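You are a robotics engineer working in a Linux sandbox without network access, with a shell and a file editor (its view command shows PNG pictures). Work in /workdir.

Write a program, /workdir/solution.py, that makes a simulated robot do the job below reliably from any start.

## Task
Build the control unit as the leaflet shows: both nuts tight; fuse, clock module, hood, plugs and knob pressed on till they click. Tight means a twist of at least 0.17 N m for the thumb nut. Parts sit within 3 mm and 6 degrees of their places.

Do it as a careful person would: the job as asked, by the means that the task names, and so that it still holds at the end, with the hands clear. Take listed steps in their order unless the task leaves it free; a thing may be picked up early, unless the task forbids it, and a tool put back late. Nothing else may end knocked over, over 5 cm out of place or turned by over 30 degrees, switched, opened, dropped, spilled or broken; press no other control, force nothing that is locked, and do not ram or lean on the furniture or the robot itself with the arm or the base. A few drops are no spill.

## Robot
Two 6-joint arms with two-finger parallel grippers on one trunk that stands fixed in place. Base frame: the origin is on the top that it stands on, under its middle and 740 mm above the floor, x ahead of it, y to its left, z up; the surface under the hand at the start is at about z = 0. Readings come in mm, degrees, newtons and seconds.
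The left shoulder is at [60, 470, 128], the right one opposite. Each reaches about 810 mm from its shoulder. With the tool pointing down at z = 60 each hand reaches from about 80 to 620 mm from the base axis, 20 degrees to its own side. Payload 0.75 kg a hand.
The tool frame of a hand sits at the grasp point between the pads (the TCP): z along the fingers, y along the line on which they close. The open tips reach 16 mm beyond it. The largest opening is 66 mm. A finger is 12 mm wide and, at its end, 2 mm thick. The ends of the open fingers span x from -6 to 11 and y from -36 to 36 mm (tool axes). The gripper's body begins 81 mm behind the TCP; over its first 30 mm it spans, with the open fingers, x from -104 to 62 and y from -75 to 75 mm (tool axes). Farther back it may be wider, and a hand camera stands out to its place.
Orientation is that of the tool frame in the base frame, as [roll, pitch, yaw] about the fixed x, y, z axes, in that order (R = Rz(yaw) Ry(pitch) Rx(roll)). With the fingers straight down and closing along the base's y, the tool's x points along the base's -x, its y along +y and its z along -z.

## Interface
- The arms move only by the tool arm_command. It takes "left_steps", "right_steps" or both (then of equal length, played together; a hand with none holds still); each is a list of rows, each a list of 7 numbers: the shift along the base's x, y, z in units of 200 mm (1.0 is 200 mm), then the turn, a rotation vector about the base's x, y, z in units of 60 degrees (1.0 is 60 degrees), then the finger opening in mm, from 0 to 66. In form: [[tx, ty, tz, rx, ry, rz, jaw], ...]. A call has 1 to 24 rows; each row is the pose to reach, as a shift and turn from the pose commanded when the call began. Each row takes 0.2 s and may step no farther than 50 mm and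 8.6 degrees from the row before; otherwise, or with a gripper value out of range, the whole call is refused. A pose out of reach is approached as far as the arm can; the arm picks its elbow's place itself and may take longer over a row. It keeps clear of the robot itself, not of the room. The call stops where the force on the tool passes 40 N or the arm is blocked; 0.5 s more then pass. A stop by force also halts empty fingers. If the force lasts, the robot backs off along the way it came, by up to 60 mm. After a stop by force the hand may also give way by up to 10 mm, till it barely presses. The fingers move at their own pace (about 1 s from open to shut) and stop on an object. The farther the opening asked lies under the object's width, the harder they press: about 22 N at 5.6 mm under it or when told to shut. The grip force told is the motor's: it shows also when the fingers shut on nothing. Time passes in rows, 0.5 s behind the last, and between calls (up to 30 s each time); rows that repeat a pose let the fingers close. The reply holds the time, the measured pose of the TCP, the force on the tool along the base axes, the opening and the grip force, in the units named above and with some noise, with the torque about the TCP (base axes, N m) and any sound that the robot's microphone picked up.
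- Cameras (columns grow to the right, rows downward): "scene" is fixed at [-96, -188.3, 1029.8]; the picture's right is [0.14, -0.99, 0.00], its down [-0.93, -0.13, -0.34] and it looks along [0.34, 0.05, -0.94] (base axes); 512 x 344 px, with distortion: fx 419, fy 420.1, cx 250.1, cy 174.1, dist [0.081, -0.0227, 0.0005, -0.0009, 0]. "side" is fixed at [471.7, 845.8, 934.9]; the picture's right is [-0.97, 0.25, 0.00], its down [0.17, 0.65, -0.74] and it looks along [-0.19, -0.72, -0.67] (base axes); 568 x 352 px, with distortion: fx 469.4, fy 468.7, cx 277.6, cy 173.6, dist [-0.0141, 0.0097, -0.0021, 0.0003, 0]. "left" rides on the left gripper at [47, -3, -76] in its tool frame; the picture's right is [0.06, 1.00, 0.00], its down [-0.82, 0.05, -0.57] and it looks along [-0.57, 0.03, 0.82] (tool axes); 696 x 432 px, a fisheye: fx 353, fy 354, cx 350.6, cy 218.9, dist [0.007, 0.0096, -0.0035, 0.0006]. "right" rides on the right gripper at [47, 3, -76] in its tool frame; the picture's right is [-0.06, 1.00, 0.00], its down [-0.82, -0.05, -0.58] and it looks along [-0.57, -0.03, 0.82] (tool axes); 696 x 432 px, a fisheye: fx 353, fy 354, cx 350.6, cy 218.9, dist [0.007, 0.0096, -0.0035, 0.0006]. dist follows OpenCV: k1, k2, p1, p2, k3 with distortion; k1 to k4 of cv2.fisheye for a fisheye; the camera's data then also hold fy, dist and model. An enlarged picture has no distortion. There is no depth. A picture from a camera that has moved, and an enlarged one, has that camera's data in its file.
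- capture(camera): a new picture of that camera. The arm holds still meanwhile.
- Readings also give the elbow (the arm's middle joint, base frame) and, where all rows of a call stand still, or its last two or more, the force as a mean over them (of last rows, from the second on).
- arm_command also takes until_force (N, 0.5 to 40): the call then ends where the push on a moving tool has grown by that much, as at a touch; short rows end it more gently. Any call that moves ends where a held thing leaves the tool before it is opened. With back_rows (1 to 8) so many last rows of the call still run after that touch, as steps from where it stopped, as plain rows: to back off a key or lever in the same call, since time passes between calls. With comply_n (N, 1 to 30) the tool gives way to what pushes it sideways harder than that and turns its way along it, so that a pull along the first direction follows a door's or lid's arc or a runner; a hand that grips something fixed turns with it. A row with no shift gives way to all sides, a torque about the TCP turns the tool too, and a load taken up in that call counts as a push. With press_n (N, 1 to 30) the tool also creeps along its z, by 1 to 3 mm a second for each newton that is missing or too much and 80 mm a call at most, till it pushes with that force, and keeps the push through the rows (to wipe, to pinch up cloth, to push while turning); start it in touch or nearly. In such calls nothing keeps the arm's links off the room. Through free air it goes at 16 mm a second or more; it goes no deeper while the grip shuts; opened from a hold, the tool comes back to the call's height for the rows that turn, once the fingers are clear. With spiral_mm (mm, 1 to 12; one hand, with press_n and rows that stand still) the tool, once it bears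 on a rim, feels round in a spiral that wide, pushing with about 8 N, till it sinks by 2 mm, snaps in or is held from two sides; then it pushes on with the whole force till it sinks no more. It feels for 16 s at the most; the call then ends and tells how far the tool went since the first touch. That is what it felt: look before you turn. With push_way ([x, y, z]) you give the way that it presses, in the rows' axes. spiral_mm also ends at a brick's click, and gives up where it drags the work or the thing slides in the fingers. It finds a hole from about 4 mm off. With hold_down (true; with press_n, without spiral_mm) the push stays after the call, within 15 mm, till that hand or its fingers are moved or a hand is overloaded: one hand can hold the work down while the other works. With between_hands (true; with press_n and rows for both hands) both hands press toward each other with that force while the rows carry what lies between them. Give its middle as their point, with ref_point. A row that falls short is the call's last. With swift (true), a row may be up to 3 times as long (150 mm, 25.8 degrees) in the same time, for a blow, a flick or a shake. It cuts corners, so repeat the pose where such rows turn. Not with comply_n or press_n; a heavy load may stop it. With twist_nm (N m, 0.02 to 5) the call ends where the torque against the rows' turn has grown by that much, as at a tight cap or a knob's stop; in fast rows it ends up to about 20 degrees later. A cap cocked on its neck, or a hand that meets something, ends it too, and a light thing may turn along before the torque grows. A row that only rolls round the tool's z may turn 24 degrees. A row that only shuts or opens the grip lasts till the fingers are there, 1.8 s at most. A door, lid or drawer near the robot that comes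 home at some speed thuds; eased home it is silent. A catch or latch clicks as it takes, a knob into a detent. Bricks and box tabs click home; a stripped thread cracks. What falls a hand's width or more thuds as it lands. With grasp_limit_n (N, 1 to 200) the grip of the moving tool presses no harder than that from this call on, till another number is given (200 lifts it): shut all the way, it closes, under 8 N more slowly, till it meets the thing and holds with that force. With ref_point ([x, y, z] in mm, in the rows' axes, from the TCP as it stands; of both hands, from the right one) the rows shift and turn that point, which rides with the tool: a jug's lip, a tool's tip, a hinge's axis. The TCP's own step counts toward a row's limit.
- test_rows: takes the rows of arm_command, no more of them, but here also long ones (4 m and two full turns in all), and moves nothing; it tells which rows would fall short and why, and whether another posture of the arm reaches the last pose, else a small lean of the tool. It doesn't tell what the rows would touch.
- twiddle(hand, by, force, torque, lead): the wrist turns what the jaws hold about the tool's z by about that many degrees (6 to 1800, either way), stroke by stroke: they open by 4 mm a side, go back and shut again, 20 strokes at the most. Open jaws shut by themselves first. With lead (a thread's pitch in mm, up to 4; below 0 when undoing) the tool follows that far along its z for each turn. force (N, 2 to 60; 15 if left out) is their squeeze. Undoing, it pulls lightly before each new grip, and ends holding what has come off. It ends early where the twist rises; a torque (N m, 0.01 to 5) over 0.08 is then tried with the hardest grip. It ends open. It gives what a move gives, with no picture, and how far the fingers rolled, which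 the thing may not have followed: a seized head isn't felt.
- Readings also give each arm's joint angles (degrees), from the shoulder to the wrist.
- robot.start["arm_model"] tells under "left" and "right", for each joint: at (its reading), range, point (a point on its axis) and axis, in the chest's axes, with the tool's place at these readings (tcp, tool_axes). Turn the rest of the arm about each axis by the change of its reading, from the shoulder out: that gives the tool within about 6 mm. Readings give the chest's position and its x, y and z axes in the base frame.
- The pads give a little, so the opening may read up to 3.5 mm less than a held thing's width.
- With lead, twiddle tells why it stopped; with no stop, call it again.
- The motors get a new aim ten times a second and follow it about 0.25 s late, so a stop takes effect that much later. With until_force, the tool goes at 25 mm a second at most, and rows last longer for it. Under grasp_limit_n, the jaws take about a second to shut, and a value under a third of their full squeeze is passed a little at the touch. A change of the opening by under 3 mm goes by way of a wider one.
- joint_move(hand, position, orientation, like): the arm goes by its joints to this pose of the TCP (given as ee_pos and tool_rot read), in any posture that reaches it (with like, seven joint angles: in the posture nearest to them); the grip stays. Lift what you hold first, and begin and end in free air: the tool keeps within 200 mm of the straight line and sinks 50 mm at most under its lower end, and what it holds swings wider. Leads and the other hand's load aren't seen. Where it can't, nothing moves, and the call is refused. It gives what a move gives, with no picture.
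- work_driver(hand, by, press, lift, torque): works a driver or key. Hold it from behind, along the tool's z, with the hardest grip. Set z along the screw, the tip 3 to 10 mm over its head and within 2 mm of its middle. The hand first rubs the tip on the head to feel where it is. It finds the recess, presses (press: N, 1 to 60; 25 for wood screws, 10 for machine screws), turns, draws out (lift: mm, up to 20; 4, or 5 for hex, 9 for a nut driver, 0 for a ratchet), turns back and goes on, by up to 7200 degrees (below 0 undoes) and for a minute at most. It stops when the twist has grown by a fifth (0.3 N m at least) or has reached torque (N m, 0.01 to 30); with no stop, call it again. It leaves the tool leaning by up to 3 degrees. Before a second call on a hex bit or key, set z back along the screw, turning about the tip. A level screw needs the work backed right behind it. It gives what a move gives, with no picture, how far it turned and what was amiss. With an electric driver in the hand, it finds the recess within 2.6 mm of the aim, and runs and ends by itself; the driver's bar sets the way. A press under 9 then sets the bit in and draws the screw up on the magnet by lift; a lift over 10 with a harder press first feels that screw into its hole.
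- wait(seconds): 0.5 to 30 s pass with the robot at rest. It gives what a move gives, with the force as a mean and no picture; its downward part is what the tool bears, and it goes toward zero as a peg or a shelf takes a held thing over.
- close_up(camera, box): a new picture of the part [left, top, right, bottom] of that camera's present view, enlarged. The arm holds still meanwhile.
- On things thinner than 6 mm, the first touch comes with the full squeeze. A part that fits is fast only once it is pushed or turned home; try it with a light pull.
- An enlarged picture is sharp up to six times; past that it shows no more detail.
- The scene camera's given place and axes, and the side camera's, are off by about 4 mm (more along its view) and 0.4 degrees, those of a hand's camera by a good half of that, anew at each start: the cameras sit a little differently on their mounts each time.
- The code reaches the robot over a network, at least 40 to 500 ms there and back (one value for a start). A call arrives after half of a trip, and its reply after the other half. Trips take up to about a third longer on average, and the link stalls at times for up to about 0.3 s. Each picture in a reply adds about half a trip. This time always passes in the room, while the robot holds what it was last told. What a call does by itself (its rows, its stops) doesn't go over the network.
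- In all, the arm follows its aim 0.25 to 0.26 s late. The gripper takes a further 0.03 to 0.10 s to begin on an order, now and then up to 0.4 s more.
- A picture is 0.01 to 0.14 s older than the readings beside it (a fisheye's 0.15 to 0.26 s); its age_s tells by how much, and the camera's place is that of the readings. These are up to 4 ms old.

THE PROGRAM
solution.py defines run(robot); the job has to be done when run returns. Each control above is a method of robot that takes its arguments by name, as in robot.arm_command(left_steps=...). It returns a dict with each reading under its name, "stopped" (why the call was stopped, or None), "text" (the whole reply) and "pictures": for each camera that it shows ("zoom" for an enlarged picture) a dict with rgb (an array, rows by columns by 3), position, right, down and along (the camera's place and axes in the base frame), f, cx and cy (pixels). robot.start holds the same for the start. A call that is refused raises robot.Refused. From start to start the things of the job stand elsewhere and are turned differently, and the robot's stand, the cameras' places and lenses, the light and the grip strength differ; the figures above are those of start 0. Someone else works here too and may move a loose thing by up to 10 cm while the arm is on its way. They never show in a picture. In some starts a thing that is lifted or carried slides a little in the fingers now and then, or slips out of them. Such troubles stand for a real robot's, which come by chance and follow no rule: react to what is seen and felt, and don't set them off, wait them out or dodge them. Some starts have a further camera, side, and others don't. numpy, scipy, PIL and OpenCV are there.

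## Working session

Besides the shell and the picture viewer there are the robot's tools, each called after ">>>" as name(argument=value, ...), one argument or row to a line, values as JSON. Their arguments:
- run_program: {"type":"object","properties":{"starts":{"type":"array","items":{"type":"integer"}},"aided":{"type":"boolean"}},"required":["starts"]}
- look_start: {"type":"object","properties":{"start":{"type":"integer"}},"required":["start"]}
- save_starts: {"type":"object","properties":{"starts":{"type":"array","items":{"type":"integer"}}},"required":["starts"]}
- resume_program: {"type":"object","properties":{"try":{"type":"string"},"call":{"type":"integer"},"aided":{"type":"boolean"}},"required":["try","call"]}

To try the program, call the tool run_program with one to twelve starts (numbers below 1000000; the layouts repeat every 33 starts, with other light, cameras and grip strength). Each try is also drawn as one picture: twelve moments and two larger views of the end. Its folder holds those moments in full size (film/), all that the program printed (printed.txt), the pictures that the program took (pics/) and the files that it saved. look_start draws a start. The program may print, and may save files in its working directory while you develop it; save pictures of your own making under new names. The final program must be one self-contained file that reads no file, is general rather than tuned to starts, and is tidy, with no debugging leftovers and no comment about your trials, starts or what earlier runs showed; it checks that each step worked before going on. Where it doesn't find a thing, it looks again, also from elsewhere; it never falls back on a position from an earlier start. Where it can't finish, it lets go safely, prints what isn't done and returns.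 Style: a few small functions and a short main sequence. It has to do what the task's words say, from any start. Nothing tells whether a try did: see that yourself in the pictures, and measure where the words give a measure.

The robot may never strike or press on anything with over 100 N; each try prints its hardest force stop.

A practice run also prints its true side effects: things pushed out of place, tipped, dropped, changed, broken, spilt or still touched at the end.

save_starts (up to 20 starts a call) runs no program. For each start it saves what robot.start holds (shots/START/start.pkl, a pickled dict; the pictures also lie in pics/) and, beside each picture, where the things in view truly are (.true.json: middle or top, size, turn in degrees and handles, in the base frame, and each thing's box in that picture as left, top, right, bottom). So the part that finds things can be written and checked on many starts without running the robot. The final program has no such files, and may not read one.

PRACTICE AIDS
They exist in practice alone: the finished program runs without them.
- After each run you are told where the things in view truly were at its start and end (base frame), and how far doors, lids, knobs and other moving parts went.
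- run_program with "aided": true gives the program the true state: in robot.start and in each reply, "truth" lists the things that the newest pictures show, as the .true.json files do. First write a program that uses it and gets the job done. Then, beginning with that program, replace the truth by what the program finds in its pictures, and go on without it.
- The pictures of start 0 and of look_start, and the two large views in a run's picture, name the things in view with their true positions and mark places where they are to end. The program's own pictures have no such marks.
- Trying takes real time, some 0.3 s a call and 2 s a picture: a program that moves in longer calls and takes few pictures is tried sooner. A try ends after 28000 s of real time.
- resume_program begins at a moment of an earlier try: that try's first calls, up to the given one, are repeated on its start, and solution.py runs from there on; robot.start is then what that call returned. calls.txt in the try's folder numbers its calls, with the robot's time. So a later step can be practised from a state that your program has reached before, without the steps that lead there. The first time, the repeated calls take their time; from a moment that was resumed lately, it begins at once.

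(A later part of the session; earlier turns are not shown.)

View /workdir/pics/m1.png

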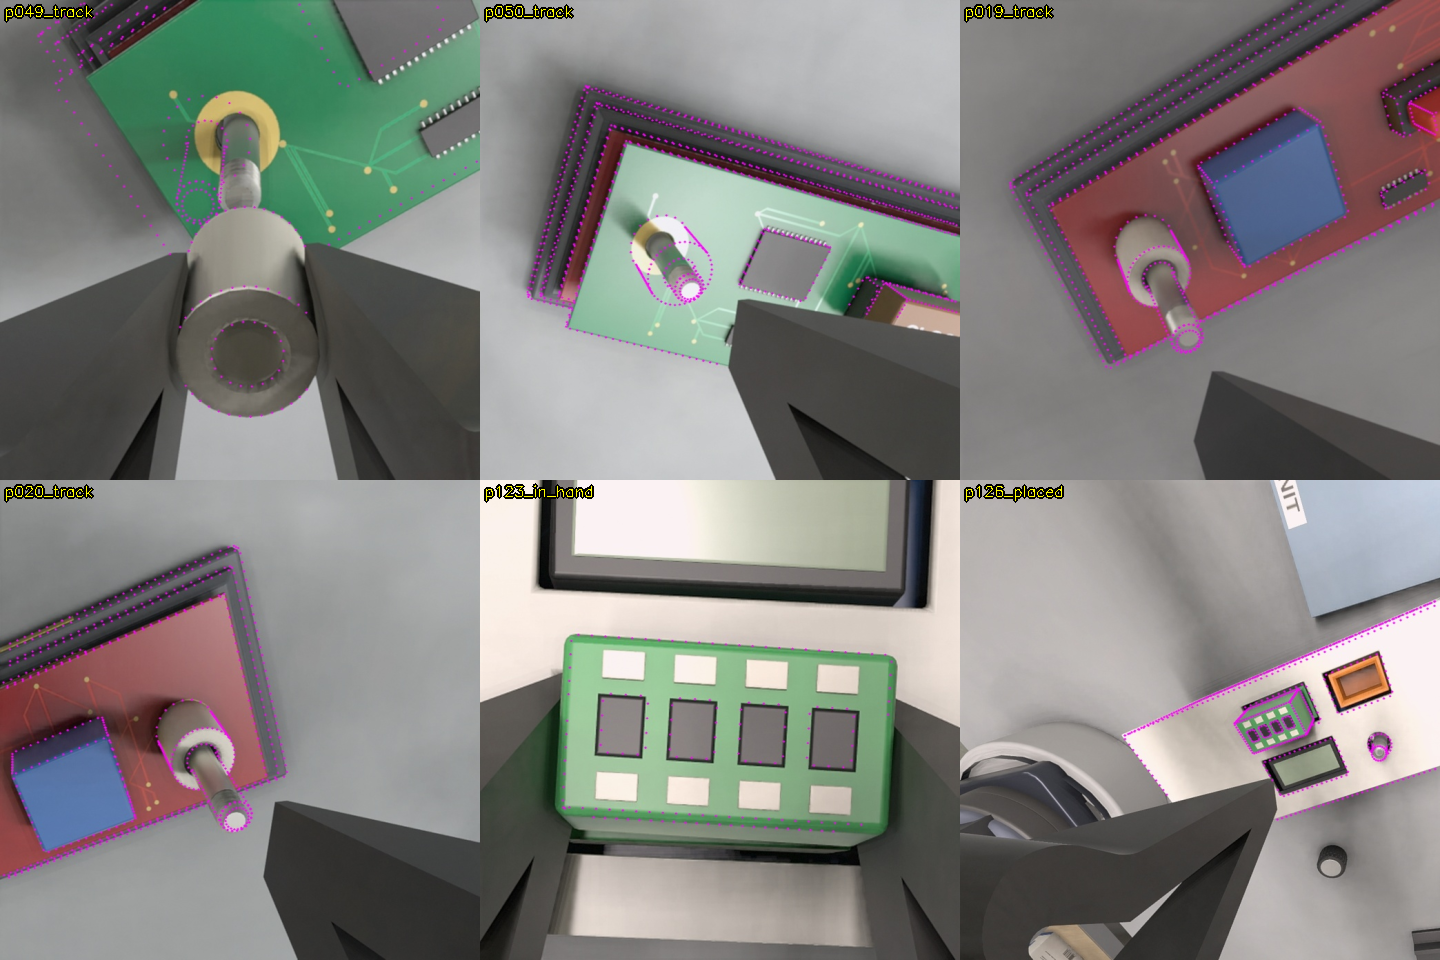

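```bash
cd /workdir && wc -l src/* && cat src/k_handling.py src/l_nuts.py src/m_main.py
```

```text
    97 src/a_geometry.py
   177 src/b_shapes.py
    65 src/c_parts.py
    58 src/d_views.py
   108 src/e_fitting.py
   178 src/e_search.py
   228 src/f_arms.py
    88 src/g_calibration.py
    78 src/h_survey.py
   139 src/i_planning.py
   243 src/j_bench.py
   266 src/k_handling.py
   112 src/l_nuts.py
    70 src/m_main.py
  1907 total


# ---------------------------------------------------------------- picking up and setting down

def pinning_pose(bench, arm, picker, point):
    """The pose with the shut fingertips on the tray as near to the point as the other hand lets them, or None."""
    relief = Relief(bench.things() + [Thing(hand(66, 0), picker.pose)])
    ahead = np.degrees(np.arctan2(*(point - arm.shoulder)[1::-1]))
    for away in range(24, 73, 8):
        spots = np.array([point - away * turn(Z * (ahead + side))[:3, 0] for side in range(-90, 91, 30)])
        poses = [tool_pose(spot, ahead + heading, pitch) @ shift(*-TIP) for spot in spots[relief.heights[relief.cells(spots)] > 12]
                 for heading in range(-30, 31, 15) for pitch in (-15, -30, -45)]
        poses = [pose for pose in poses if leeway(arm, pose) > 3 and relief.clears(apply(raised(pose, 4), hand_points(0, 0)), 6)]
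        if poses:
            return handiest(arm, np.array(poses), arm.wanted)


def pull_out(bench, picker, thing):
    """Draws a part slowly out of the tray, which is so light that the other hand has to hold it down."""
    helper = next(arm for arm in bench.arms if arm is not picker)
    tool = pinning_pose(bench, helper, picker, np.r_[thing.centre[:2], TRAY_TOP])
    if tool is None:
        return
    above, height = perch(helper, tool), picker.pose[2, 3]
    behind = shift(*-200 * unit(tool[:3, 2] * [1, 1, 0])) @ above
    helper.swing(behind, 0)
    try:
        helper.slide(above, speed=100)
        helper.slide(raised(tool, 20), speed=100)
        helper.creep(raised(tool, 3), 2)
        helper.bear(tool[2, 3] - 8, 22)
        log('pinned', tool[:3, 3] - thing.centre, gap(tool, helper.pose), helper.read('contact_force'))  #DBG
        for _ in range(50):
            picker.sink(-2 * (picker.load > -14), min(picker.load - 3, 0))
            picker.call('wait', seconds=1.5)
            log(' pull', picker.pose[2, 3] - height, picker.read('contact_force'), picker.read('opening'))  #DBG
            if picker.pose[2, 3] > height + 12:
                return
        let_go(picker)
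        raise Trouble(f'the {thing.kind} sticks in the tray')
    finally:
        helper.ease()
        helper.slide(above)
        helper.slide(behind)
        park(helper)


def pick(bench, thing, grasp):
    """Takes a loose part, after a last look at it from just above."""
    arm, cover = grasp.arm, bench.things(thing)
    bench.go(arm, raised(thing.pose @ grasp.pose, 35), grasp.opening)
    views = [arm.close_up(thing.corners, 1.5)]
    fitted, = fit([thing], views, 4, cover, (3, 3, 0.1, 0.3, 0.3, 0.01 if thing.kind in ROUND else 3))
    log('hover', gap(thing.pose, fitted.pose), outline(fitted, views, cover), 'tilt', angle(-(thing.pose @ grasp.pose)[:3, 2], Z), grasp.pose[:3, 3], pic=(views[0], [fitted]))  #DBG
    if outline(fitted, views, cover) < 0.5 * bench.strictness:
        bench.doubted.append(thing)
        raise Trouble(f'the {thing.kind} is not where it was')
    tool = fitted.pose @ grasp.pose
    arm.slide(raised(tool, 20), speed=80)
    arm.creep(tool, 2)
    arm.bear(tool[2, 3] + 0.3, 5, 3)
    arm.ease()
    arm.grip(0)
    log('shut', gap(tool, arm.pose), arm.read('opening'), grasp.width)  #DBG
    if abs(arm.read('opening') - grasp.width + 1) > 3:
        raise Trouble(f'the fingers missed the {thing.kind}')
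    arm.held = thing.at(shift(*(inverse(arm.pose) @ tool)[:3, 3] * [1, 0, 1]) @ inverse(grasp.pose))
    arm.origin = fitted.pose
    if bench.sticks(thing):
        pull_out(bench, arm, thing)
    bench.loose.remove(thing)
    arm.slide(raised(arm.pose, 20), speed=50)


def look_in_hand(arm, points=()):
    """Sees how the held part sits in the fingers, in a picture that also takes in the points."""
    view = arm.close_up(np.vstack([apply(arm.pose, arm.held.corners), *points]), 1.4)
    expected, found = view.cover.pop(), []
    for pitch, slid in itertools.product((0, -12, 12, -24, 24), (0, 5)):
        start = expected.at(view.tool @ shift(*PAD + Z * slid) @ turn(Y * pitch) @ shift(*-PAD) @ arm.held.pose)
        thing, = fit([start], [view], 4 if start.shape.small else 8, spread=(2, 0.7, 1.5, 2, 6, 2), axes=view.tool)
        found.append((outline(thing, [view]) * (0.9 if found else 1), thing))
        if found[0][0] > 0.6:
            break
    score, thing = max(found, key=lambda pair: pair[0])
    log('in hand', gap(inverse(view.tool) @ expected.pose @ shift(*expected.shape.centre), inverse(view.tool) @ thing.pose @ shift(*thing.shape.centre)), *[q for q, _ in found], arm.read('opening'), pic=(view, [thing]))  #DBG
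    if score < 0.4 or arm.read('opening') < 2:
        raise Trouble(f'the {thing.kind} is not in the fingers as it was')
    arm.held = thing.at(inverse(view.tool) @ thing.pose)
    view.cover.append(thing)
    return view


def let_go(arm):
    """Opens the fingers a little and rises."""
    arm.ease()
    arm.held = None
    arm.grip(arm.read('opening') + 8)
    arm.slide(raised(arm.pose, 25), speed=60)


def set_down(bench, arm, pose):
    thing, tool = arm.held.at(pose), pose @ inverse(arm.held.pose)
    bench.go(arm, raised(tool, 25))
    arm.creep(raised(tool, 5), 2)
    arm.bear(tool[2, 3] - 1.5, 4.5, 4)
    log('down', gap(tool, arm.pose))  #DBG
    let_go(arm)
    bench.loose.append(thing)
    return thing


def fetch(bench, kind, place):
    """Picks up such a part, setting it down and grasping it anew till it is held so that it can be mounted.

    Gives the arm, and the place turned as the part will sit there.
    """
    parts = [thing for thing in bench.loose if thing.kind == kind]
    if not parts:
        raise Trouble(f'no {kind} is to be seen')
    thing, goal = parts[bench.failures // 2 % len(parts)], bench.base.pose @ place
    for _ in range(5):
        thing = bench.examine(thing, goal)
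        move = bench.plan(thing, goal)
        if not move:
            raise Trouble(f'there is no way to grasp the {kind}')
        grasp, pose, final = move
        pick(bench, thing, grasp)
        if final:
            return grasp.arm, inverse(bench.base.pose) @ pose
        thing = set_down(bench, grasp.arm, pose)
    raise Trouble(f'the {kind} could not be turned upright')


def free_hand(bench):
    """Lays what the working hand holds on a free spot, or else back where it was."""
    arm = bench.busy
    if arm and arm.held and arm.read('opening') > 2:
        lift(arm)
        thing, width = arm.held.at(arm.pose @ arm.held.pose), arm.read('opening')
        layings = bench.layings(thing, [Grasp(arm, inverse(arm.held.pose), width, width, 0)], bench.relief())
        set_down(bench, arm, next(layings, (None, arm.origin))[1])
    elif arm and (arm.held or arm.jaw == 0):
        let_go(arm)


# ---------------------------------------------------------------- mounting

CLICKING = ('fuse', 'clock module', 'hood', 'green plug', 'orange plug', 'knob')


def guide_for(bench, kind):
    """That piece of the unit which guides such a part, and what may hide it."""
    if bench.top.kind == 'hood':
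        display = [thing for thing in bench.unit if 'board' in thing.kind][-1]
        return Thing(SHAPES['terminals'], display.pose), bench.unit[bench.unit.index(bench.top) + 1:]
    guide = bench.top if kind in CLICKING and kind != 'hood' else bench.base
    return guide, [thing for thing in bench.unit if thing is not guide]


def line_up(bench, arm, place, entry):
    """Brings the held part over its place and measures both; gives the tool's pose with the part at home."""
    tool, small = bench.base.pose @ place @ inverse(arm.held.pose), arm.held.shape.small
    corners, whole = apply(tool, arm.held.corners), np.vstack([thing.corners for thing in bench.unit])
    height = entry + 22 if small else max(entry + 22, whole[:, 2].max() - corners[:, 2].min() + 12)
    aside = tool[:3, 1] * [1, 1, 0] * (40 if small else 45 + 1.2 * arm.held.shape.size[2])
    beside = [perch(arm, shift(*way * aside) @ perch(arm, raised(tool, height))) for way in (1, -1)]
    bench.go(arm, handiest(arm, np.array(beside), arm.angles(tool)))
    views = [arm.close_up(whole)]
    arm.slide(perch(arm, raised(tool, height)))
    if arm.pose[2, 3] > tool[2, 3] + height + 8:
        arm.slide(raised(tool, height), speed=100)
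    views.append(look_in_hand(arm, [corners]))
    bench.track(views)
    guide, cover = guide_for(bench, arm.held.kind)
    fitted, = fit([guide], views, 1.5, cover, (0.5, 0.5, 0.1, 0.1, 0.1, 0.3))
    log('guide', gap(guide.pose, fitted.pose), outline(fitted, views, cover))  #DBG
    return fitted.pose @ inverse(guide.pose) @ bench.base.pose @ place @ inverse(arm.held.pose)


def close_in(arm, tool):
    """Creeps down to the pose, starting anew till the tool ends right on it."""
    for attempt in range(5):
        if attempt or angle(arm.pose[:3, 2], tool[:3, 2]) > 1.5:
            height = max(arm.pose[2, 3] - tool[2, 3], 18)
            arm.take_bearings()
            arm.slide(raised(tool, height + 14), speed=80)
            arm.slide(raised(tool, height), speed=80)
        miss = arm.creep(tool, 4)
        log(' close in', miss, gap(tool, arm.pose))  #DBG
        if miss < 0.7 + 0.1 * attempt:
            return


def thread_on(bench, arm, place, entry):
    """Gets the held part into its guide, trying anew where it meets the rim; gives the tool's height at home."""
    kind, clicks = arm.held.kind, arm.clicks
    for attempt in range(6):
        aside = shift(*turn(Z * 90 * attempt)[:3, 0] * 0.8 * (attempt > 1))
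        tool = line_up(bench, arm, place, entry)
        home = tool @ arm.held.pose
        close_in(arm, aside @ raised(tool, entry + 2))
        arm.bear(tool[2, 3] + entry - 4.5, 13 if kind in CLICKING else 7, 6.5)
        if arm.clicks > clicks:
            return tool[2, 3]
        look_in_hand(arm)
        ends = np.outer([-0.35, 0.35], X * arm.held.shape.size)
        misses = apply(arm.pose @ arm.held.pose, ends) - apply(home, ends)
        log('probe', gap(home, arm.pose @ arm.held.pose), entry - misses[:, 2], arm.read('contact_force'))  #DBG
        if misses[:, 2].min() > entry + 6:
            raise Trouble(f'something is in the way of the {kind}')
        if misses[:, 2].max() < entry - 1.7 and np.linalg.norm(misses[:, :2].mean(0)) < 3:
            return (home @ inverse(arm.held.pose))[2, 3]
        arm.ease()
        arm.slide(raised(arm.pose, 20), speed=50)
    raise Trouble(f'the {kind} does not go in')


def mount(bench, kind, place, entry):
    """Fetches such a part, lowers it to its place, presses it there if it is one that clicks, and lets go."""
    arm, place = fetch(bench, kind, place)
    clicks = arm.clicks
    height = thread_on(bench, arm, place, entry)
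    if kind in CLICKING:
        if arm.clicks == clicks:
            arm.bear(height - 6, 22)
        arm.bear(height - 6, 14, 3)
    else:
        arm.bear(height + 0.5, 7, 14)
    log('home', arm.pose[2, 3] - height, arm.read('contact_force'))  #DBG
    if 'board' in kind and arm.pose[2, 3] > height + 8:
        raise Trouble(f'the {kind} jams')
    let_go(arm)


def press(bench, point):
    """Presses on a point with the shut fingertips till something clicks."""
    arm, relief = bench.arms_for(point)[0], bench.relief()
    poses = [tool_pose(point, heading) @ shift(*-TIP) for heading in range(0, 360, 15)]
    poses = [pose for pose in poses if relief.clears(apply(raised(pose, 9), hand_points(0, 0)), 1)] or poses
    tool = handiest(arm, np.array(poses), arm.wanted)
    bench.go(arm, raised(tool, 22), 0)
    close_in(arm, raised(tool, 3))
    arm.bear(tool[2, 3] - 14, 24)
    arm.ease()
    arm.slide(raised(arm.pose, 20), speed=50)


def inspect(bench, kind, place, entry):
    """Looks at a place on the unit; gives how high above it such a part stands, or None. One that is amiss counts as loose."""
    part = Thing(SHAPES[kind], bench.base.pose @ place, kind)
    arm = bench.busy or bench.arms_for(part.centre)[0]
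    views = bench.look(arm, apply(part.pose, part.shape.centre + (part.shape.corners - part.shape.centre) * (3 if part.shape.small else 1)))
    bench.track(views, part)
    home = bench.base.pose @ place
    starts = [part.at(raised(home, height)) for height in ([0, entry / 2, entry] if entry < 15 else [0])]
    found = [fit(fit([start], views, 4, bench.unit), views, 2, bench.unit)[0] for start in starts]
    seen_part = max(found, key=lambda thing: agreement(thing, views, bench.unit))
    miss = gap(home, seen_part.pose)
    log('placed', miss, outline(seen_part, views, bench.unit), agreement(seen_part, views, bench.unit), pic=(views[0], [seen_part, *bench.unit]))  #DBG
    if outline(seen_part, views, bench.unit) < (0.4 if part.shape.small else 0.32) or agreement(seen_part, views, bench.unit) < 0.18:
        return None
    askew = max(angle(seen_part.pose[:3, 2], home[:3, 2]), abs(miss[5]) * (kind not in ROUND))
    if np.linalg.norm((seen_part.centre - part.at(home).centre)[:2]) < 2.7 and askew < (15 if part.shape.small else 4):
        return miss[2]
    bench.loose = [seen_part] + [thing for thing in bench.loose if np.linalg.norm(thing.centre - seen_part.centre) > 12]


# ---------------------------------------------------------------- tightening a nut

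TIGHT = 0.3  # N m; well above what is asked, for the reading holds some friction
NUT_OPENING, NUT_REACH = 33, 520


def draw_near(bench):
    """Slides the unit a little if a post stands so far out that no hand could turn a nut on it."""
    def reach(pose):
        return np.min([arm.reach(apply(pose, np.c_[POSTS, [0, 0]])) for arm in bench.arms], axis=0).max()

    def clear(step, spare):
        return all(around.clears(apply(nudged(start, share * step), swept), spare) for share in (0.5, 1))

    start, arm = levelled(bench.base.pose), bench.arms_for(bench.base.centre)[0]
    if reach(start) < NUT_REACH:
        return
    relief, around = bench.relief(), Relief(bench.fixed + bench.furniture + bench.loose)
    grips = [tool_pose((x, 0, 17), heading) for x in (0, -35, 35, -70, 70) for heading in (0, 180)]
    grips = np.array([grip for grip in grips if relief.clears(apply(start @ grip, hand_points(66, 66)), 2)])
    if not len(grips):
        return
    grip = inverse(start) @ handiest(arm, start @ grips, arm.wanted, abs(grips[:, 0, 3]) / 15)
    swept = np.vstack([apply(grip, hand_points(66, 66)), bench.base.shape.edges.points + Z])
    steps = [np.array([x, y, 0, 0, 0, spin]) for x, y in itertools.product(range(-40, 41, 8), repeat=2)
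             for spin in range(-20, 21, 10) if np.hypot(x, y) < 43]
    steps = sorted([step for step in steps if reach(nudged(start, step)) < reach(start) - 8],
                   key=lambda step: max(reach(nudged(start, step)), NUT_REACH - 8) + np.linalg.norm(step[:2]) / 5 + abs(step[5]) / 2)
    step = next((step for spare, count in [(20, 30), (4, None)] for step in steps[:count] if clear(step, spare)), None)
    log('draw near', reach(start), step, grip[:3, 3], reach(nudged(start, step)) if step is not None else 0)  #DBG
    if step is None:
        return
    bench.track(bench.look(arm, bench.base.corners, start @ grip))
    tool, goal = bench.base.pose @ grip, nudged(bench.base.pose, step)
    bench.go(arm, raised(tool, 25))
    arm.creep(tool, 3)
    arm.grip(0)
    log('shut', gap(tool, arm.pose), arm.read('opening'))  #DBG
    if arm.read('opening') < 52:
        raise Trouble('the fingers missed the base')
    arm.slide(raised(goal @ grip, 3), speed=20)
    arm.bear(tool[2, 3] - 1, 5, 3)
    let_go(arm)
    bench.unit = carried(bench.unit, bench.base.pose, goal)


def stroke_at(bench, arm, pose):
    """The upright tool round a nut at this pose, rolled right back, and how far it has room to roll from there."""
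    tool, relief = shift(*pose[:2, 3], pose[2, 3] + 21) @ DOWN, bench.relief()
    rolls = np.arange(-165, 166, 15)
    poses = tool @ turn(np.outer(rolls - arm.angles(tool)[5], Z))
    free = [relief.clears(apply(pose, hand_points(NUT_OPENING, 24)), 2) for pose in poses]
    first, last = max(((i, j) for i, j in itertools.combinations(range(len(rolls)), 2) if all(free[i:j + 1])),
                      key=lambda pair: pair[1] - pair[0], default=(0, 6))
    return poses[first], rolls[last] - rolls[first]


def turn_nut(arm, stroke, nearly_home):
    """One stroke; tells whether the nut is tight. Near its seat the hand presses down, lest the base turn along."""
    height, start = arm.pose[2, 3], arm.wanted[5]
    if not nearly_home:
        arm.sink(3, 0)
        arm.roll(stroke, 20, twist_nm=0.1)
        log(' rolled', arm.wanted[5] - start, arm.pose[2, 3] - height, arm.read('contact_force'), '%.3f' % arm.twist)  #DBG
        return False
    arm.bear(height - 3, 14, 3)
    log(' pressed', arm.pose[2, 3] - height, arm.read('contact_force'), '%.3f' % arm.twist)  #DBG
    seated = arm.roll(stroke - 15, 5, twist_nm=0.08)
    log(' crept', arm.wanted[5] - start, arm.pose[2, 3] - height, arm.read('contact_force'), '%.3f' % arm.twist)  #DBG
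    if seated:
        arm.bear(height - 3.5, 14, 3)
        for _ in range(6):
            arm.roll(3, 1.5)
            log('  tighten', arm.wanted[5] - start, arm.pose[2, 3] - height, arm.read('contact_force'), '%.3f' % arm.twist)  #DBG
            if arm.twist > TIGHT:
                return True
    return False


def screw_down(bench, place, height):
    """Runs a nut down its post from that height and tightens it, finding it anew before each stroke."""
    arm = bench.arms_for((bench.base.pose @ place)[:3, 3])[0]
    nut = Thing(SHAPES['nut'], raised(bench.base.pose @ place, height), 'nut')
    bench.go(arm, raised(stroke_at(bench, arm, nut.pose)[0], 22), NUT_OPENING)
    views = [arm.close_up(bench.top.corners)]
    for _ in range(40):
        bench.track(views, nut)
        nut, = fit([nut.at(raised(bench.base.pose @ place, height))], views, 3, bench.unit, (0.5, 0.5, 2, 1, 1, 0.01))
        if outline(nut, views, bench.unit) < 0.45:
            raise Trouble('the nut is not on its post')
        height = gap(bench.base.pose @ place, nut.pose)[2]
        bench.threaded |= height < 3
        tool, stroke = stroke_at(bench, arm, nut.pose)
        log('nut', stroke, gap(bench.base.pose @ place, nut.pose), outline(nut, views, bench.unit), truth(arm), pic=(views[-1], [nut]))  #DBG
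        arm.slide(raised(tool, 17), speed=60)
        arm.creep(tool, 3)
        arm.bear(tool[2, 3], 6, 3)
        arm.grip(0)
        log(' grip', gap(tool, arm.pose), arm.read('opening'), arm.read('contact_force'), '%.3f' % arm.twist)  #DBG
        tight = turn_nut(arm, stroke, height < stroke / 330)
        arm.ease()
        arm.grip(NUT_OPENING)
        arm.slide(raised(arm.pose, 30), speed=80)
        if tight:
            return
        views = []
        for share in (0.5, 1):
            arm.roll(share * (arm.angles(tool)[5] - arm.wanted[5]), 23)
            views.append(arm.close_up(apply(nut.pose, nut.shape.corners * 2.5)))
    raise Trouble('the nut does not get tight')


# ---------------------------------------------------------------- the job

# The leaflet's steps: the part, its place in the axes of the base, and how high above that it enters its guide.
STEPS = [
    ('supply board', (0, 0, 15), 57), ('fuse', (8, 3, 17.4), 7),
    *[('spacer', (*post, 16.6), 55.4) for post in POSTS], ('logic board', (0, 0, 38.6), 33.4), ('clock module', (4, 3, 41.4), 6.8),
    *[('spacer', (*post, 40.2), 31.8) for post in POSTS], ('display board', (0, 0, 62.2), 9.8),
    *[('nut', (*post, 63.8), 8.2) for post in POSTS], ('hood', (0, 0, 6.6), 5),
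    ('green plug', (-15, 14, 71.8), 10.3), ('orange plug', (19, 14, 71.8), 10.3), ('knob', (19, -11, 84.2), 10),
]
ATTEMPTS = 6


def install(bench, steps, clicks):
    """Does the first of the steps, or what is left to do of it, and sees that the part sits at its place."""
    def clicked():
        return kind in CLICKING and bench.clicks > clicks

    kinds = [step[0] for step in steps]
    kind, place, entry = kinds[0], shift(*steps[0][1]), steps[0][2]
    height = inspect(bench, kind, place, entry) if bench.failures else None
    if height is None and not clicked() and not bench.threaded:
        if bench.failures and sum(thing.kind == kind for thing in bench.loose) < kinds.count(kind):
            bench.loose += bench.strays(kind)
        if 'nut' in kinds and not bench.failures:
            draw_near(bench)
        mount(bench, kind, place, entry)
        height = None if clicked() else inspect(bench, kind, place, entry)
    if height is not None and kind in CLICKING and not clicked():
        press(bench, apply(raised(bench.base.pose @ place, height), [0, 2.5 * (kind == 'hood'), SHAPES[kind].corners[:, 2].max()]))
        height = inspect(bench, kind, place, entry)
    if kind == 'nut' and (height is not None or bench.threaded):
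        screw_down(bench, place, height or 0)
    elif not clicked() and (height is None or height > (1.5 if kind in CLICKING else 3.2)):
        raise Trouble(f'the {kind} is not home')
    bench.unit.append(Thing(SHAPES[kind], bench.base.pose @ place, kind))


def work_on(bench, steps):
    """Tries the first of the steps till it is done, with a new look at the whole bench after each failure."""
    clicks, bench.threaded = bench.clicks, False
    for bench.failures in range(ATTEMPTS):
        try:
            if bench.failures or not bench.loose:
                free_hand(bench)
                bench.survey([step[0] for step in steps], shift(*steps[0][1]))
            install(bench, steps, clicks)
            return True
        except Exception as trouble:
            print(f'{steps[0][0]}: {trouble}')
            log('TROUBLE', f'{steps[0][0]}: {trouble}', '' if isinstance(trouble, Trouble) else 'CRASH ' + __import__('traceback').format_exc())  #DBG
            if bench.failures >= DEV_LIMIT: return False  #DBG
    return False


def run(robot):
    bench, steps = Bench(robot), list(STEPS)
    bench, steps = dev_start(bench, steps)  #DBG
    while steps and work_on(bench, steps):
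        steps.pop(0)
        checkpoint(bench, len(STEPS) - len(steps))  #DBG
        if len(STEPS) - len(steps) >= DEV_UNTIL: break  #DBG
    try:
        free_hand(bench)
        bench.make_way()
    except Exception as trouble:
        print(trouble)
    print('Not done: ' + ', '.join(step[0] for step in steps) if steps else 'The control unit is built.')
```

```bash
cd /workdir && cat src/j_bench.py src/i_planning.py
```

```text
# ---------------------------------------------------------------- the bench

class Bench:
    """The arms and what is known of the things. The unit is the base with all that has been put on it."""

    def __init__(self, robot):
        self.arms = [Arm(robot, side) for side in ('left', 'right')]
        stands = [disc('any', *arm.shoulder[:2], 2 * STAND + 48, 0, 45) for arm in self.arms]
        mast = [disc('any', 0, 0, width, 0, height) for width, height in [(128, 45), (96, 120), (50, 400)]]
        self.fixed = [Thing(Solid([block]), np.eye(4)) for block in stands + mast]
        self.furniture, self.loose, self.unit = [], [], [Thing(SHAPES['base'], np.eye(4), 'base')]
        self.doubted, self.busy = [], None  # things that a close look did not bear out; the arm last at work
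        self.threaded = False  # whether the nut in work has been seen well down its thread
        self.random, self.failures = np.random.default_rng(0), 0  # after failures, other ways are tried

    @property
    def base(self):
        return self.unit[0]

    @property
    def top(self):
        return [thing for thing in self.unit if not thing.shape.small][-1]

    @property
    def clicks(self):
        return sum(arm.clicks for arm in self.arms)

    @property
    def strictness(self):
        """Glare can make a thing look doubtful each time, so less is asked of one that new surveys find again."""
        return max(1 - 0.08 * self.failures, 0.75)

    def arms_for(self, point, reach=0):
        """The nearer arm, and the other too if it is within that reach."""
        arms = sorted(self.arms, key=lambda arm: arm.reach(point))
        return arms[:1 + (arms[1].reach(point) < reach)]

    def things(self, but=None):
        return [thing for thing in self.fixed + self.furniture + self.loose + self.unit if thing is not but]

    def relief(self, but=None):
        return Relief(self.things(but))

    def survey(self, parts, place):
        """Looks over the whole bench for the furniture, the unit and these parts; the first may be at its place by now."""
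        self.make_way()
        views = survey(self.arms, self.random.uniform(-20, 20, 3) * [1, 1, 0.5] * (self.failures > 1))
        if self.arms[0].grey is None:
            self.fixed += leaflets(calibrate(self.arms, views))
            for arm in self.arms:
                arm.grey = bench_grey([view for view in views if view.arm is arm])
            self.arms[1].edge = bench_edge([view for view in views if view.arm is self.arms[1]])
            log('edge', self.arms[1].edge)  #DBG
        dump_views(views)  #DBG
        self.furniture = take_stock(views, ['tray', 'foam'], self.fixed)
        self.furniture += [Thing(SHAPES['jig'], shift(285, thing.pose[1, 3], 0)) for thing in self.furniture if thing.kind == 'foam']
        self.find_unit(views, [self.top] + [Thing(SHAPES[kind], self.base.pose @ place, kind) for kind in parts[:1] if not SHAPES[kind].small])
        found = take_stock(views, sorted(parts, key=lambda kind: kind != 'hood') + ['rack'], self.fixed + self.furniture + self.unit, self.doubted)
        self.furniture += [thing for thing in found if thing.kind == 'rack']
        self.loose = [thing for thing in found if thing.kind != 'rack']
        log('survey', *['%s:%.2f' % (t.kind[:4], t.dbg[0]) for t in self.furniture + self.loose if t.kind])  #DBG

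    def find_unit(self, views, tops):
        """Finds the unit by one of the things that may be uppermost on it."""
        for top in tops:
            for seen_top in take_stock(views, [top.kind], self.fixed + self.furniture, level=top.pose[2, 3]):
                if abs(seen_top.pose[2, 3] - top.pose[2, 3]) < 4:
                    self.unit = carried(self.unit, self.base.pose, levelled(seen_top.pose))
                    return
        if not self.base.pose[:2, 3].any():
            raise Trouble('the base is not to be seen')

    def track(self, views, part=None):
        """Finds the unit anew in close views, for it slides on the bench. The part may be on it."""
        guesses = [self.unit + [part]] * bool(part) + [self.unit] * (not part or not part.shape.small)
        offsets = sorted(itertools.product((0, -8, 8), (0, -8, 8), (0, -6, 6)), key=np.linalg.norm)
        found = []
        for (x, y, spin), guess in itertools.product(offsets, guesses):
            things = carried(guess, self.base.pose, levelled(self.base.pose) @ shift(x, y, 0) @ turn(Z * spin))
            large = things[:1] + [thing for thing in things[1:] if not thing.shape.small][-1:]
            others = [thing for thing in things if thing not in large]
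            fitted = fit(large, views, 5, others, spread=(3, 3, 0.7, 0.2, 0.2, 3))
            found.append((outline(fitted[-1], views, [*others, *fitted]), fitted[0].pose))
            if found[-1][0] > 0.6:
                break
        score, pose = max(found, key=lambda pair: pair[0])
        log('track', gap(self.base.pose, pose), pose[2, 3], len(found), found[0][0], score, pic=(views[-1], [*views[-1].cover[1:], *carried(guesses[0], self.base.pose, pose)]))  #DBG
        if score < (0.33 if len(self.unit) == 1 else 0.4) * self.strictness:
            raise Trouble('the unit is not where it was')
        self.unit = carried(self.unit, self.base.pose, pose)

    def free_spots(self, thing, relief, count=5):
        """Open places that both arms reach, apart from each other."""
        grid = np.stack(np.meshgrid(np.arange(100, 420, 10), np.arange(-200, 120, 10), [0.0]), -1).reshape(-1, 3)
        clear = cv2.distanceTransform(np.uint8(relief.heights < 1), cv2.DIST_L2, 5)[relief.cells(grid)] - thing.shape.radius
        reach = np.max([arm.reach(grid) for arm in self.arms], axis=0)
        worth = np.where(clear > 8, np.minimum(clear, 45) - np.maximum(reach - 490, 0) / 4, -np.inf)
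        spots = []
        while len(spots) < count and worth.max() > -np.inf:
            spots.append(grid[worth.argmax()])
            worth[np.linalg.norm(grid - spots[-1], axis=1) < 50] = -np.inf
        return spots

    def sticks(self, thing):
        """Whether the thing's foot is sunk in the tray."""
        foot = thing.corners[thing.corners[:, 2] < thing.corners[:, 2].min() + 2]
        return thing.shape.small and foot[:, 2].max() < TRAY_TOP - 2 and any(
            (abs(tray.own(foot)[:, :2]) < tray.shape.size[:2] / 2 - 3).all() for tray in self.furniture if tray.kind == 'tray')

    def grasps(self, thing, relief, spare):
        """The ways to pick the thing up. Where it sticks, the hand should lean away to leave room for the other."""
        ways = grasps(thing, self.arms_for(thing.centre, PICKING_REACH if thing.shape.small else 999), relief, spare)
        for grasp in ways:
            grasp.cost += self.random.uniform(0, 2 * self.failures)
        for grasp in ways if self.sticks(thing) else []:
            grasp.cost += 15 * max((thing.pose @ grasp.pose)[1, 2] * np.sign(grasp.arm.shoulder[1]), -0.55)
        return sorted(ways, key=lambda grasp: grasp.cost)

    def mounting(self, thing, goal, relief, spare):
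        """The best grasp and pose for putting the thing at its goal; the camera should see it from above there."""
        poses, options = goal @ spins(thing.kind), []
        for grasp in self.grasps(thing, relief, spare):
            if grasp.arm in self.arms_for(goal[:3, 3], FITTING_REACH if thing.shape.small else 999):
                sight = angle((poses @ grasp.pose)[:, :3, :3] @ (grasp.arm.mount[:3, 3] - PAD), Z)
                options.append((grasp, poses, grasp.arm.reach(goal[:3, 3]) / 100 + np.maximum(sight - 50, 0) / 3))
        return next(moves(thing, options, relief, min(spare, 1)), None)

    def layings(self, thing, ways, relief):
        return moves(thing, settings_down(thing, ways, self.free_spots(thing, relief)), relief, 3)

    def plan(self, thing, goal):
        """A grasp, the pose to take the thing to, and whether that is the goal or only a spot to grasp it anew; or None."""
        relief, left = self.relief(thing), turns_left(thing.kind, thing.pose[2, :3])
        for spare in (2, 0, -3):
            move = self.mounting(thing, goal, relief, spare)
            if move:
                return *move, True
            tried, helpful = [], []
            for grasp, pose in self.layings(thing, self.grasps(thing, relief, spare)[:60], relief):
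                if len(tried) < 40 and not any(np.allclose(pose, other, atol=0.1) for other in tried):
                    tried.append(pose)
                    if self.mounting(thing.at(pose), goal, relief, 2):
                        return grasp, pose, False
                    after, away = turns_left(thing.kind, pose[2, :3]), np.linalg.norm(thing.at(pose).centre - thing.centre)
                    helpful += [(grasp, pose, False)] * bool(after < left or after == left > 0 and away > 30)
            if helpful:
                return helpful[0]

    def make_way(self, arm=None):
        """Parks the arm that was last at work, unless it is this one."""
        if self.busy not in (arm, None):
            lift(self.busy)
            park(self.busy)
        self.busy = arm

    def go(self, arm, pose, jaw=None):
        """Up, across and down to the pose."""
        self.make_way(arm)
        lift(arm)
        arm.swing(perch(arm, pose), jaw)
        if not np.allclose(perch(arm, pose), pose):
            arm.slide(pose, speed=120)

    def look(self, arm, points, tool=None, jaw=66):
        """Enlarged pictures of the points from two sides, past the fingers, with the hand turned about as the given tool."""
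        middle, size, views = (points.min(0) + points.max(0)) / 2, np.ptp(points, axis=0).max(), []
        height, core = max(TRAVEL_HEIGHT + 18, points[:, 2].max() + 0.5 * size), (points + middle) / 2
        start = arm.wanted if tool is None else arm.angles(tool)
        stations = np.array(list(itertools.product(range(0, 360, 15), (0, -12, 12), (10, -15, 90))))
        for side in (45, -45):
            poses = np.array([tool_pose([*middle[:2], height], heading, pitch) @ shift(back, side, 0) for heading, pitch, back in stations])
            hidden = [fingers(round(jaw)).hides(apply(inverse(pose), core), arm.mount[:3, 3]).mean() for pose in poses]
            costs = abs(stations[:, 2]) / 20 + 6 * np.array(hidden) + self.random.uniform(0, self.failures, len(poses))
            self.go(arm, handiest(arm, poses, start, costs), jaw)
            views.append(arm.close_up(points, 1.2 + 25 / size))
        return views

    def examine(self, thing, goal):
        """Finds a loose part again from close by, with the hand that is likely to take it."""
        grasp = (self.plan(thing, goal) or [None])[0]
        views = (self.look(grasp.arm, thing.corners, thing.pose @ grasp.pose, grasp.opening) if grasp else
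                 self.look(self.arms_for(thing.centre)[0], thing.corners))
        cover, relief = self.things(thing), self.relief(thing)
        fitted, = fit([thing], views, 8, cover)
        found = [(credit(fitted, views, cover, relief), fitted)]
        if thing.shape.small:
            place = np.r_[fitted.centre[:2], max(0, fitted.corners[:, 2].min() - 8)]
            found.append(search(thing.kind, views, place, attitudes(thing.kind, thorough=True), cover, relief))
        score, fitted = max(found, key=lambda pair: pair[0])
        fitted, = fit([fitted], views, 2, cover)
        log('examine', views[0].arm.side, gap(thing.pose, fitted.pose), 'tilt', angle(fitted.pose[:3, 2], Z), *[q for q, _ in found], 'o', outline(fitted, views, cover), settled(fitted, relief).centre - fitted.centre, pic=(views[1], [fitted]))  #DBG
        if score < 0.22 * self.strictness or outline(fitted, views, cover) < 0.4 * self.strictness:
            self.doubted.append(thing)
            raise Trouble(f'the {thing.kind} is not where it was')
        fitted, = fit([settled(fitted, relief)], views[-1:], 2, cover, (2, 2, 0.1, 0.3, 0.3, 1))
        self.loose[self.loose.index(thing)] = fitted
        return fitted

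    def strays(self, kind):
        """Looks for such a part lying on the unit."""
        views = self.look(self.arms_for(self.base.centre)[0], np.vstack([thing.corners for thing in self.unit]))
        level, heading = self.base.own(apply(self.top.pose, self.top.shape.blocks[0][2]))[0, 2], rotvec(self.base.pose)[2]
        if SHAPES[kind].small:
            places, turns = itertools.product(range(-72, 73, 24), (-12, 12), [level]), attitudes(kind, thorough=True)
        else:
            places, turns = [(0, 0, z) for z in np.arange(level, 80, 16)], sum((attitudes(kind, heading + spin) for spin in (-8, 0, 8)), [])
        relief = self.relief()
        found = [search(kind, views, place, turns, self.unit, relief) for place in apply(self.base.pose, list(places))]
        found = [(score, thing) for score, thing in found if all(np.linalg.norm(thing.centre - part.centre) > 9 for part in self.unit)]
        log('strays', *[q for q, _ in found])  #DBG
        return [thing for score, thing in sorted(found, key=lambda pair: -pair[0])[:1] if score > 0.25]


def carried(things, start, end):
    """The things, moved along with a frame that goes from one pose to another."""
    return [thing.at(end @ inverse(start) @ thing.pose) for thing in things]


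def levelled(pose):
    """The pose, set flat on the bench."""
    return shift(*pose[:2, 3], 0) @ turn(Z * np.degrees(np.arctan2(pose[1, 0], pose[0, 0])))


def handiest(arm, poses, start, costs=0):
    margin = leeway(arm, poses)
    cramped = np.maximum(8 - margin, 0) + 5 * np.maximum(-margin, 0)
    return poses[np.argmin(costs + lean(poses) + cramped + abs(arm.angles(poses) - start).max(1) / 40)]


def perch(arm, tool):
    """The pose above the given one from which the hand, and what it holds, can swing over everything."""
    outward = np.cross(Z, unit((tool[:3, 3] - arm.shoulder) * [1, 1, 0]))
    corners = np.vstack([hand(66, 66).corners] + ([arm.held.corners] if arm.held else []))
    poses = [nudged(tool, np.r_[0, 0, 0, tilt * outward]) for tilt in (0, 10, -10, 20, -20, 30)]
    poses = np.array([raised(pose, max(TRAVEL_HEIGHT - apply(pose, corners)[:, 2].min(), 0)) for pose in poses])
    return poses[np.argmax(np.minimum(leeway(arm, poses), 2))]


def lift(arm):
    if strides(arm.pose, perch(arm, arm.pose), STRIDE) > 0.2:
        arm.slide(perch(arm, arm.pose))


# ---------------------------------------------------------------- planning a move

# Where a part may be pinched: the point, the direction of closing (none for any diameter) and the width; the two best first.
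GRIPS = {
    'supply board': [((-32, 3, 10), X, 23.7), ((-32, 3, 10), Y, 21.8)],
    'logic board': [((38, 6, 9.5), X, 15.8), ((38, 6, 9.5), Y, 18.4), ((4, 3, 7.3), Y, 10.8)],
    'display board': [((-15, 1.6, 12), Y, 37.9), ((-16, -10, 12), X, 31.6), ((-15, 14, 12), X, 26)],
    'hood': [((x, 0, 64), Y, 58) for x in (0, -25, 25)],
    'spacer': [((0, 0, 14), None, 14), ((0, 0, 11), Z, 22)],
    'nut': [((0, 0, 10), None, 23.8)],
    'knob': [((0, 0, 9), None, 21.7), ((0, 0, 8), Z, 16)],
    'fuse': [((0, 0, 15), X, 18.7), ((0, 0, 15), Y, 4.8), ((0, 0, 1), X, 14.3), ((4.6, 0, 9.7), Z, 18.6), ((-4.6, 0, 9.7), Z, 18.6)],
    'clock module': [((0, 0, 14), Y, 13.5), ((0, 0, 14), X, 23.4)],
    'green plug': [((0, 0, 19.5), Y, 12.6), ((0, 0, 19.5), X, 23.6)],
    'orange plug': [((0, 0, 19.5), Y, 12.6), ((0, 0, 19.5), X, 18.5)],
}
PAD = np.array([3.4, 0, 10.5])  # in the tool's axes; the pad reaches 5 mm farther to the tip and to each side
TIP = np.array([3.4, 0, 15.5])
TILTS = (0, 12, 25, 35, 45, 55, 70, 90, 110, 125, 135, 145, 160, 180)
STEEPEST, TRAVEL_HEIGHT = 57, 120
STAND = 100  # the radius of an arm's stand
PICKING_REACH, FITTING_REACH = 650, 600  # farther out an arm is too unsteady


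@dataclass
class Grasp:
    """The tool's pose in the axes of the thing that it holds."""
    arm: Arm
    pose: np.ndarray
    width: float
    opening: float
    cost: float


class Relief:
    """How high things stand on the bench, mm by mm."""
    CORNER, SIZE = np.array([-200, -800]), (1000, 1650)

    def __init__(self, things):
        self.heights = np.zeros(self.SIZE, np.float32)
        for corner, tops in [thing.relief for thing in things]:
            i, j = corner - self.CORNER
            part = self.heights[i:i + tops.shape[0], j:j + tops.shape[1]]
            np.maximum(part, tops, out=part)
        self.widened = functools.cache(lambda spare, heights=self.heights: cv2.dilate(heights, np.ones((2 * spare + 1,) * 2)))

    def cells(self, points):
        return tuple(np.clip(np.rint(points[:, :2] - self.CORNER), 0, np.array(self.SIZE) - 1).astype(int).T)

    def clears(self, points, spare):
        """Whether the points can come straight down to where they are, with so many mm to spare on all sides."""
        return (points[:, 2] - self.widened(max(spare, 0))[self.cells(points)]).min() > min(spare, 0)


def spins(kind):
    """The turns after which a part looks the same."""
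    ends = [np.eye(4), shift(0, 0, 22) @ turn(Y * 180)] if kind == 'spacer' else [np.eye(4)]
    step = 15 if kind in ROUND else 180 if SHAPES[kind].small else 360
    return np.array([turn(Z * spin) @ end for spin in range(0, 360, step) for end in ends])


def lean(tools):
    """How awkwardly the tool leans."""
    tilt = angle(tools[..., :3, 2], -Z)
    return np.where(tilt < STEEPEST, tilt / 15 + 12 * abs(tools[..., 2, 1]), np.inf)


def strain(arm, tools, start):
    """A cost for running the joints near their ends or far from the angles at the start, and the hand near its stand."""
    margin = np.minimum(leeway(arm, tools), leeway(arm, raised(tools, 40)))
    hull = hand_points(66, 66)[::61] @ tools[:, :2, :3].transpose(0, 2, 1) + tools[:, None, :2, 3]
    margin = np.minimum(margin, (np.linalg.norm(hull - arm.shoulder[:2], axis=2).min(1) - STAND) / 2)
    return np.where(margin > 3, 12 / np.maximum(margin, 3) + abs(arm.angles(tools) - start).max(-1) / 150, np.inf)


@functools.cache
def pinches(kind):
    """Poses of the tool, in the part's axes, that pinch it, with the widths and the costs."""
    tilts = [tilt for tilt in range(-179, 181) if abs(tilt) in TILTS[:None if SHAPES[kind].small else 3]]
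    found = []
    for rank, (point, closing, width) in enumerate(GRIPS[kind]):
        across = [turn(Z * spin)[:3, 1] for spin in range(0, 360, 15)] if closing is None else [closing, -closing]
        for way, tilt in itertools.product(across, tilts):
            found.append((shift(*point) @ align(Y, way) @ turn(Y * tilt) @ DOWN @ shift(*-PAD), width, 3 * (rank > 1 or rank > 0 and kind in ('hood', 'display board'))))
    return tuple(map(np.array, zip(*found)))


def grasps(thing, arms, relief, spare):
    """The ways to pick the thing up with so much room to spare, the handiest first."""
    poses, widths, costs = pinches(thing.kind)
    up, floor, found = thing.pose[2, :3], thing.corners[:, 2].min(), []
    tools = thing.pose @ turn(Z * np.degrees(np.arctan2(up[1], up[0])) * (thing.kind in ROUND)) @ poses
    costs = costs + lean(tools) + np.array([strain(arm, tools, arm.wanted) for arm in arms])
    for i in np.flatnonzero((costs.min(0) < np.inf) & (abs(tools[:, 2, 1]) < 0.6)):
        for margin, extra in itertools.product((12, 7), (0, 0.9, 2, 4)):
            opening = min(widths[i] + margin, 66)
            points = apply(tools[i], hand_points(opening, widths[i]))
            lift = max(floor + 0.6 - points[:, 2].min(), 0) + extra
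            if lift * abs(tools[i, 2, :3]).max() < 4.5 and relief.clears(points + Z * lift, spare):
                pose = inverse(thing.pose) @ raised(tools[i], lift)
                found += [Grasp(arm, pose, widths[i], opening, cost + extra / 3 + 9 / margin)
                          for arm, cost in zip(arms, costs[:, i]) if cost < np.inf]
                break
    return sorted(found, key=lambda grasp: grasp.cost)


def moves(thing, options, relief, spare):
    """The grasps and poses to leave the thing at that the hand has room for, the cheapest first.

    Each option is a grasp with a stack of poses and their costs.
    """
    rated = []
    for grasp, poses, costs in options:
        tools = poses @ grasp.pose
        costs = costs + grasp.cost + 1.5 * lean(tools) + strain(grasp.arm, tools, grasp.arm.angles(thing.pose @ grasp.pose))
        rated += [(cost, grasp, pose) for cost, pose in zip(costs, poses) if cost < np.inf]
    for _, grasp, pose in sorted(rated, key=lambda option: option[0])[:3000]:
        if relief.clears(apply(pose @ grasp.pose, hand_points(grasp.width + 6, grasp.width)), spare):
            yield grasp, pose


def turns_left(kind, up):
    """How many quarter turns a part that rests with this direction up still needs."""
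    tilt = angle(up, Z)
    return round((abs(tilt - 90) if kind == 'fuse' else min(tilt, 180 - tilt) if kind == 'spacer' else tilt) / 90)


def settings_down(thing, ways, spots):
    """Ways to lay the thing on a free spot, the more upright the better."""
    for grasp in ways:
        side = np.cross(grasp.pose[:3, 1], Z)
        ups = [Y, -Y] if thing.kind == 'fuse' else [Z, -Z, side, -side] if thing.shape.small else [Z]
        for up in ups if abs(grasp.pose[2, 1]) < 0.5 or thing.kind == 'fuse' else [-grasp.pose[:3, 2]]:
            if angle(up, -grasp.pose[:3, 2]) < STEEPEST:
                rest = align(up, Z) @ shift(*-thing.shape.centre)
                poses = turn(np.arange(0, 360, 30)[:, None] * Z) @ raised(rest, -thing.at(rest).corners[:, 2].min())
                yield from ((grasp, shift(*spot) @ poses, 20 * turns_left(thing.kind, up) + i / 3) for i, spot in enumerate(spots))
```

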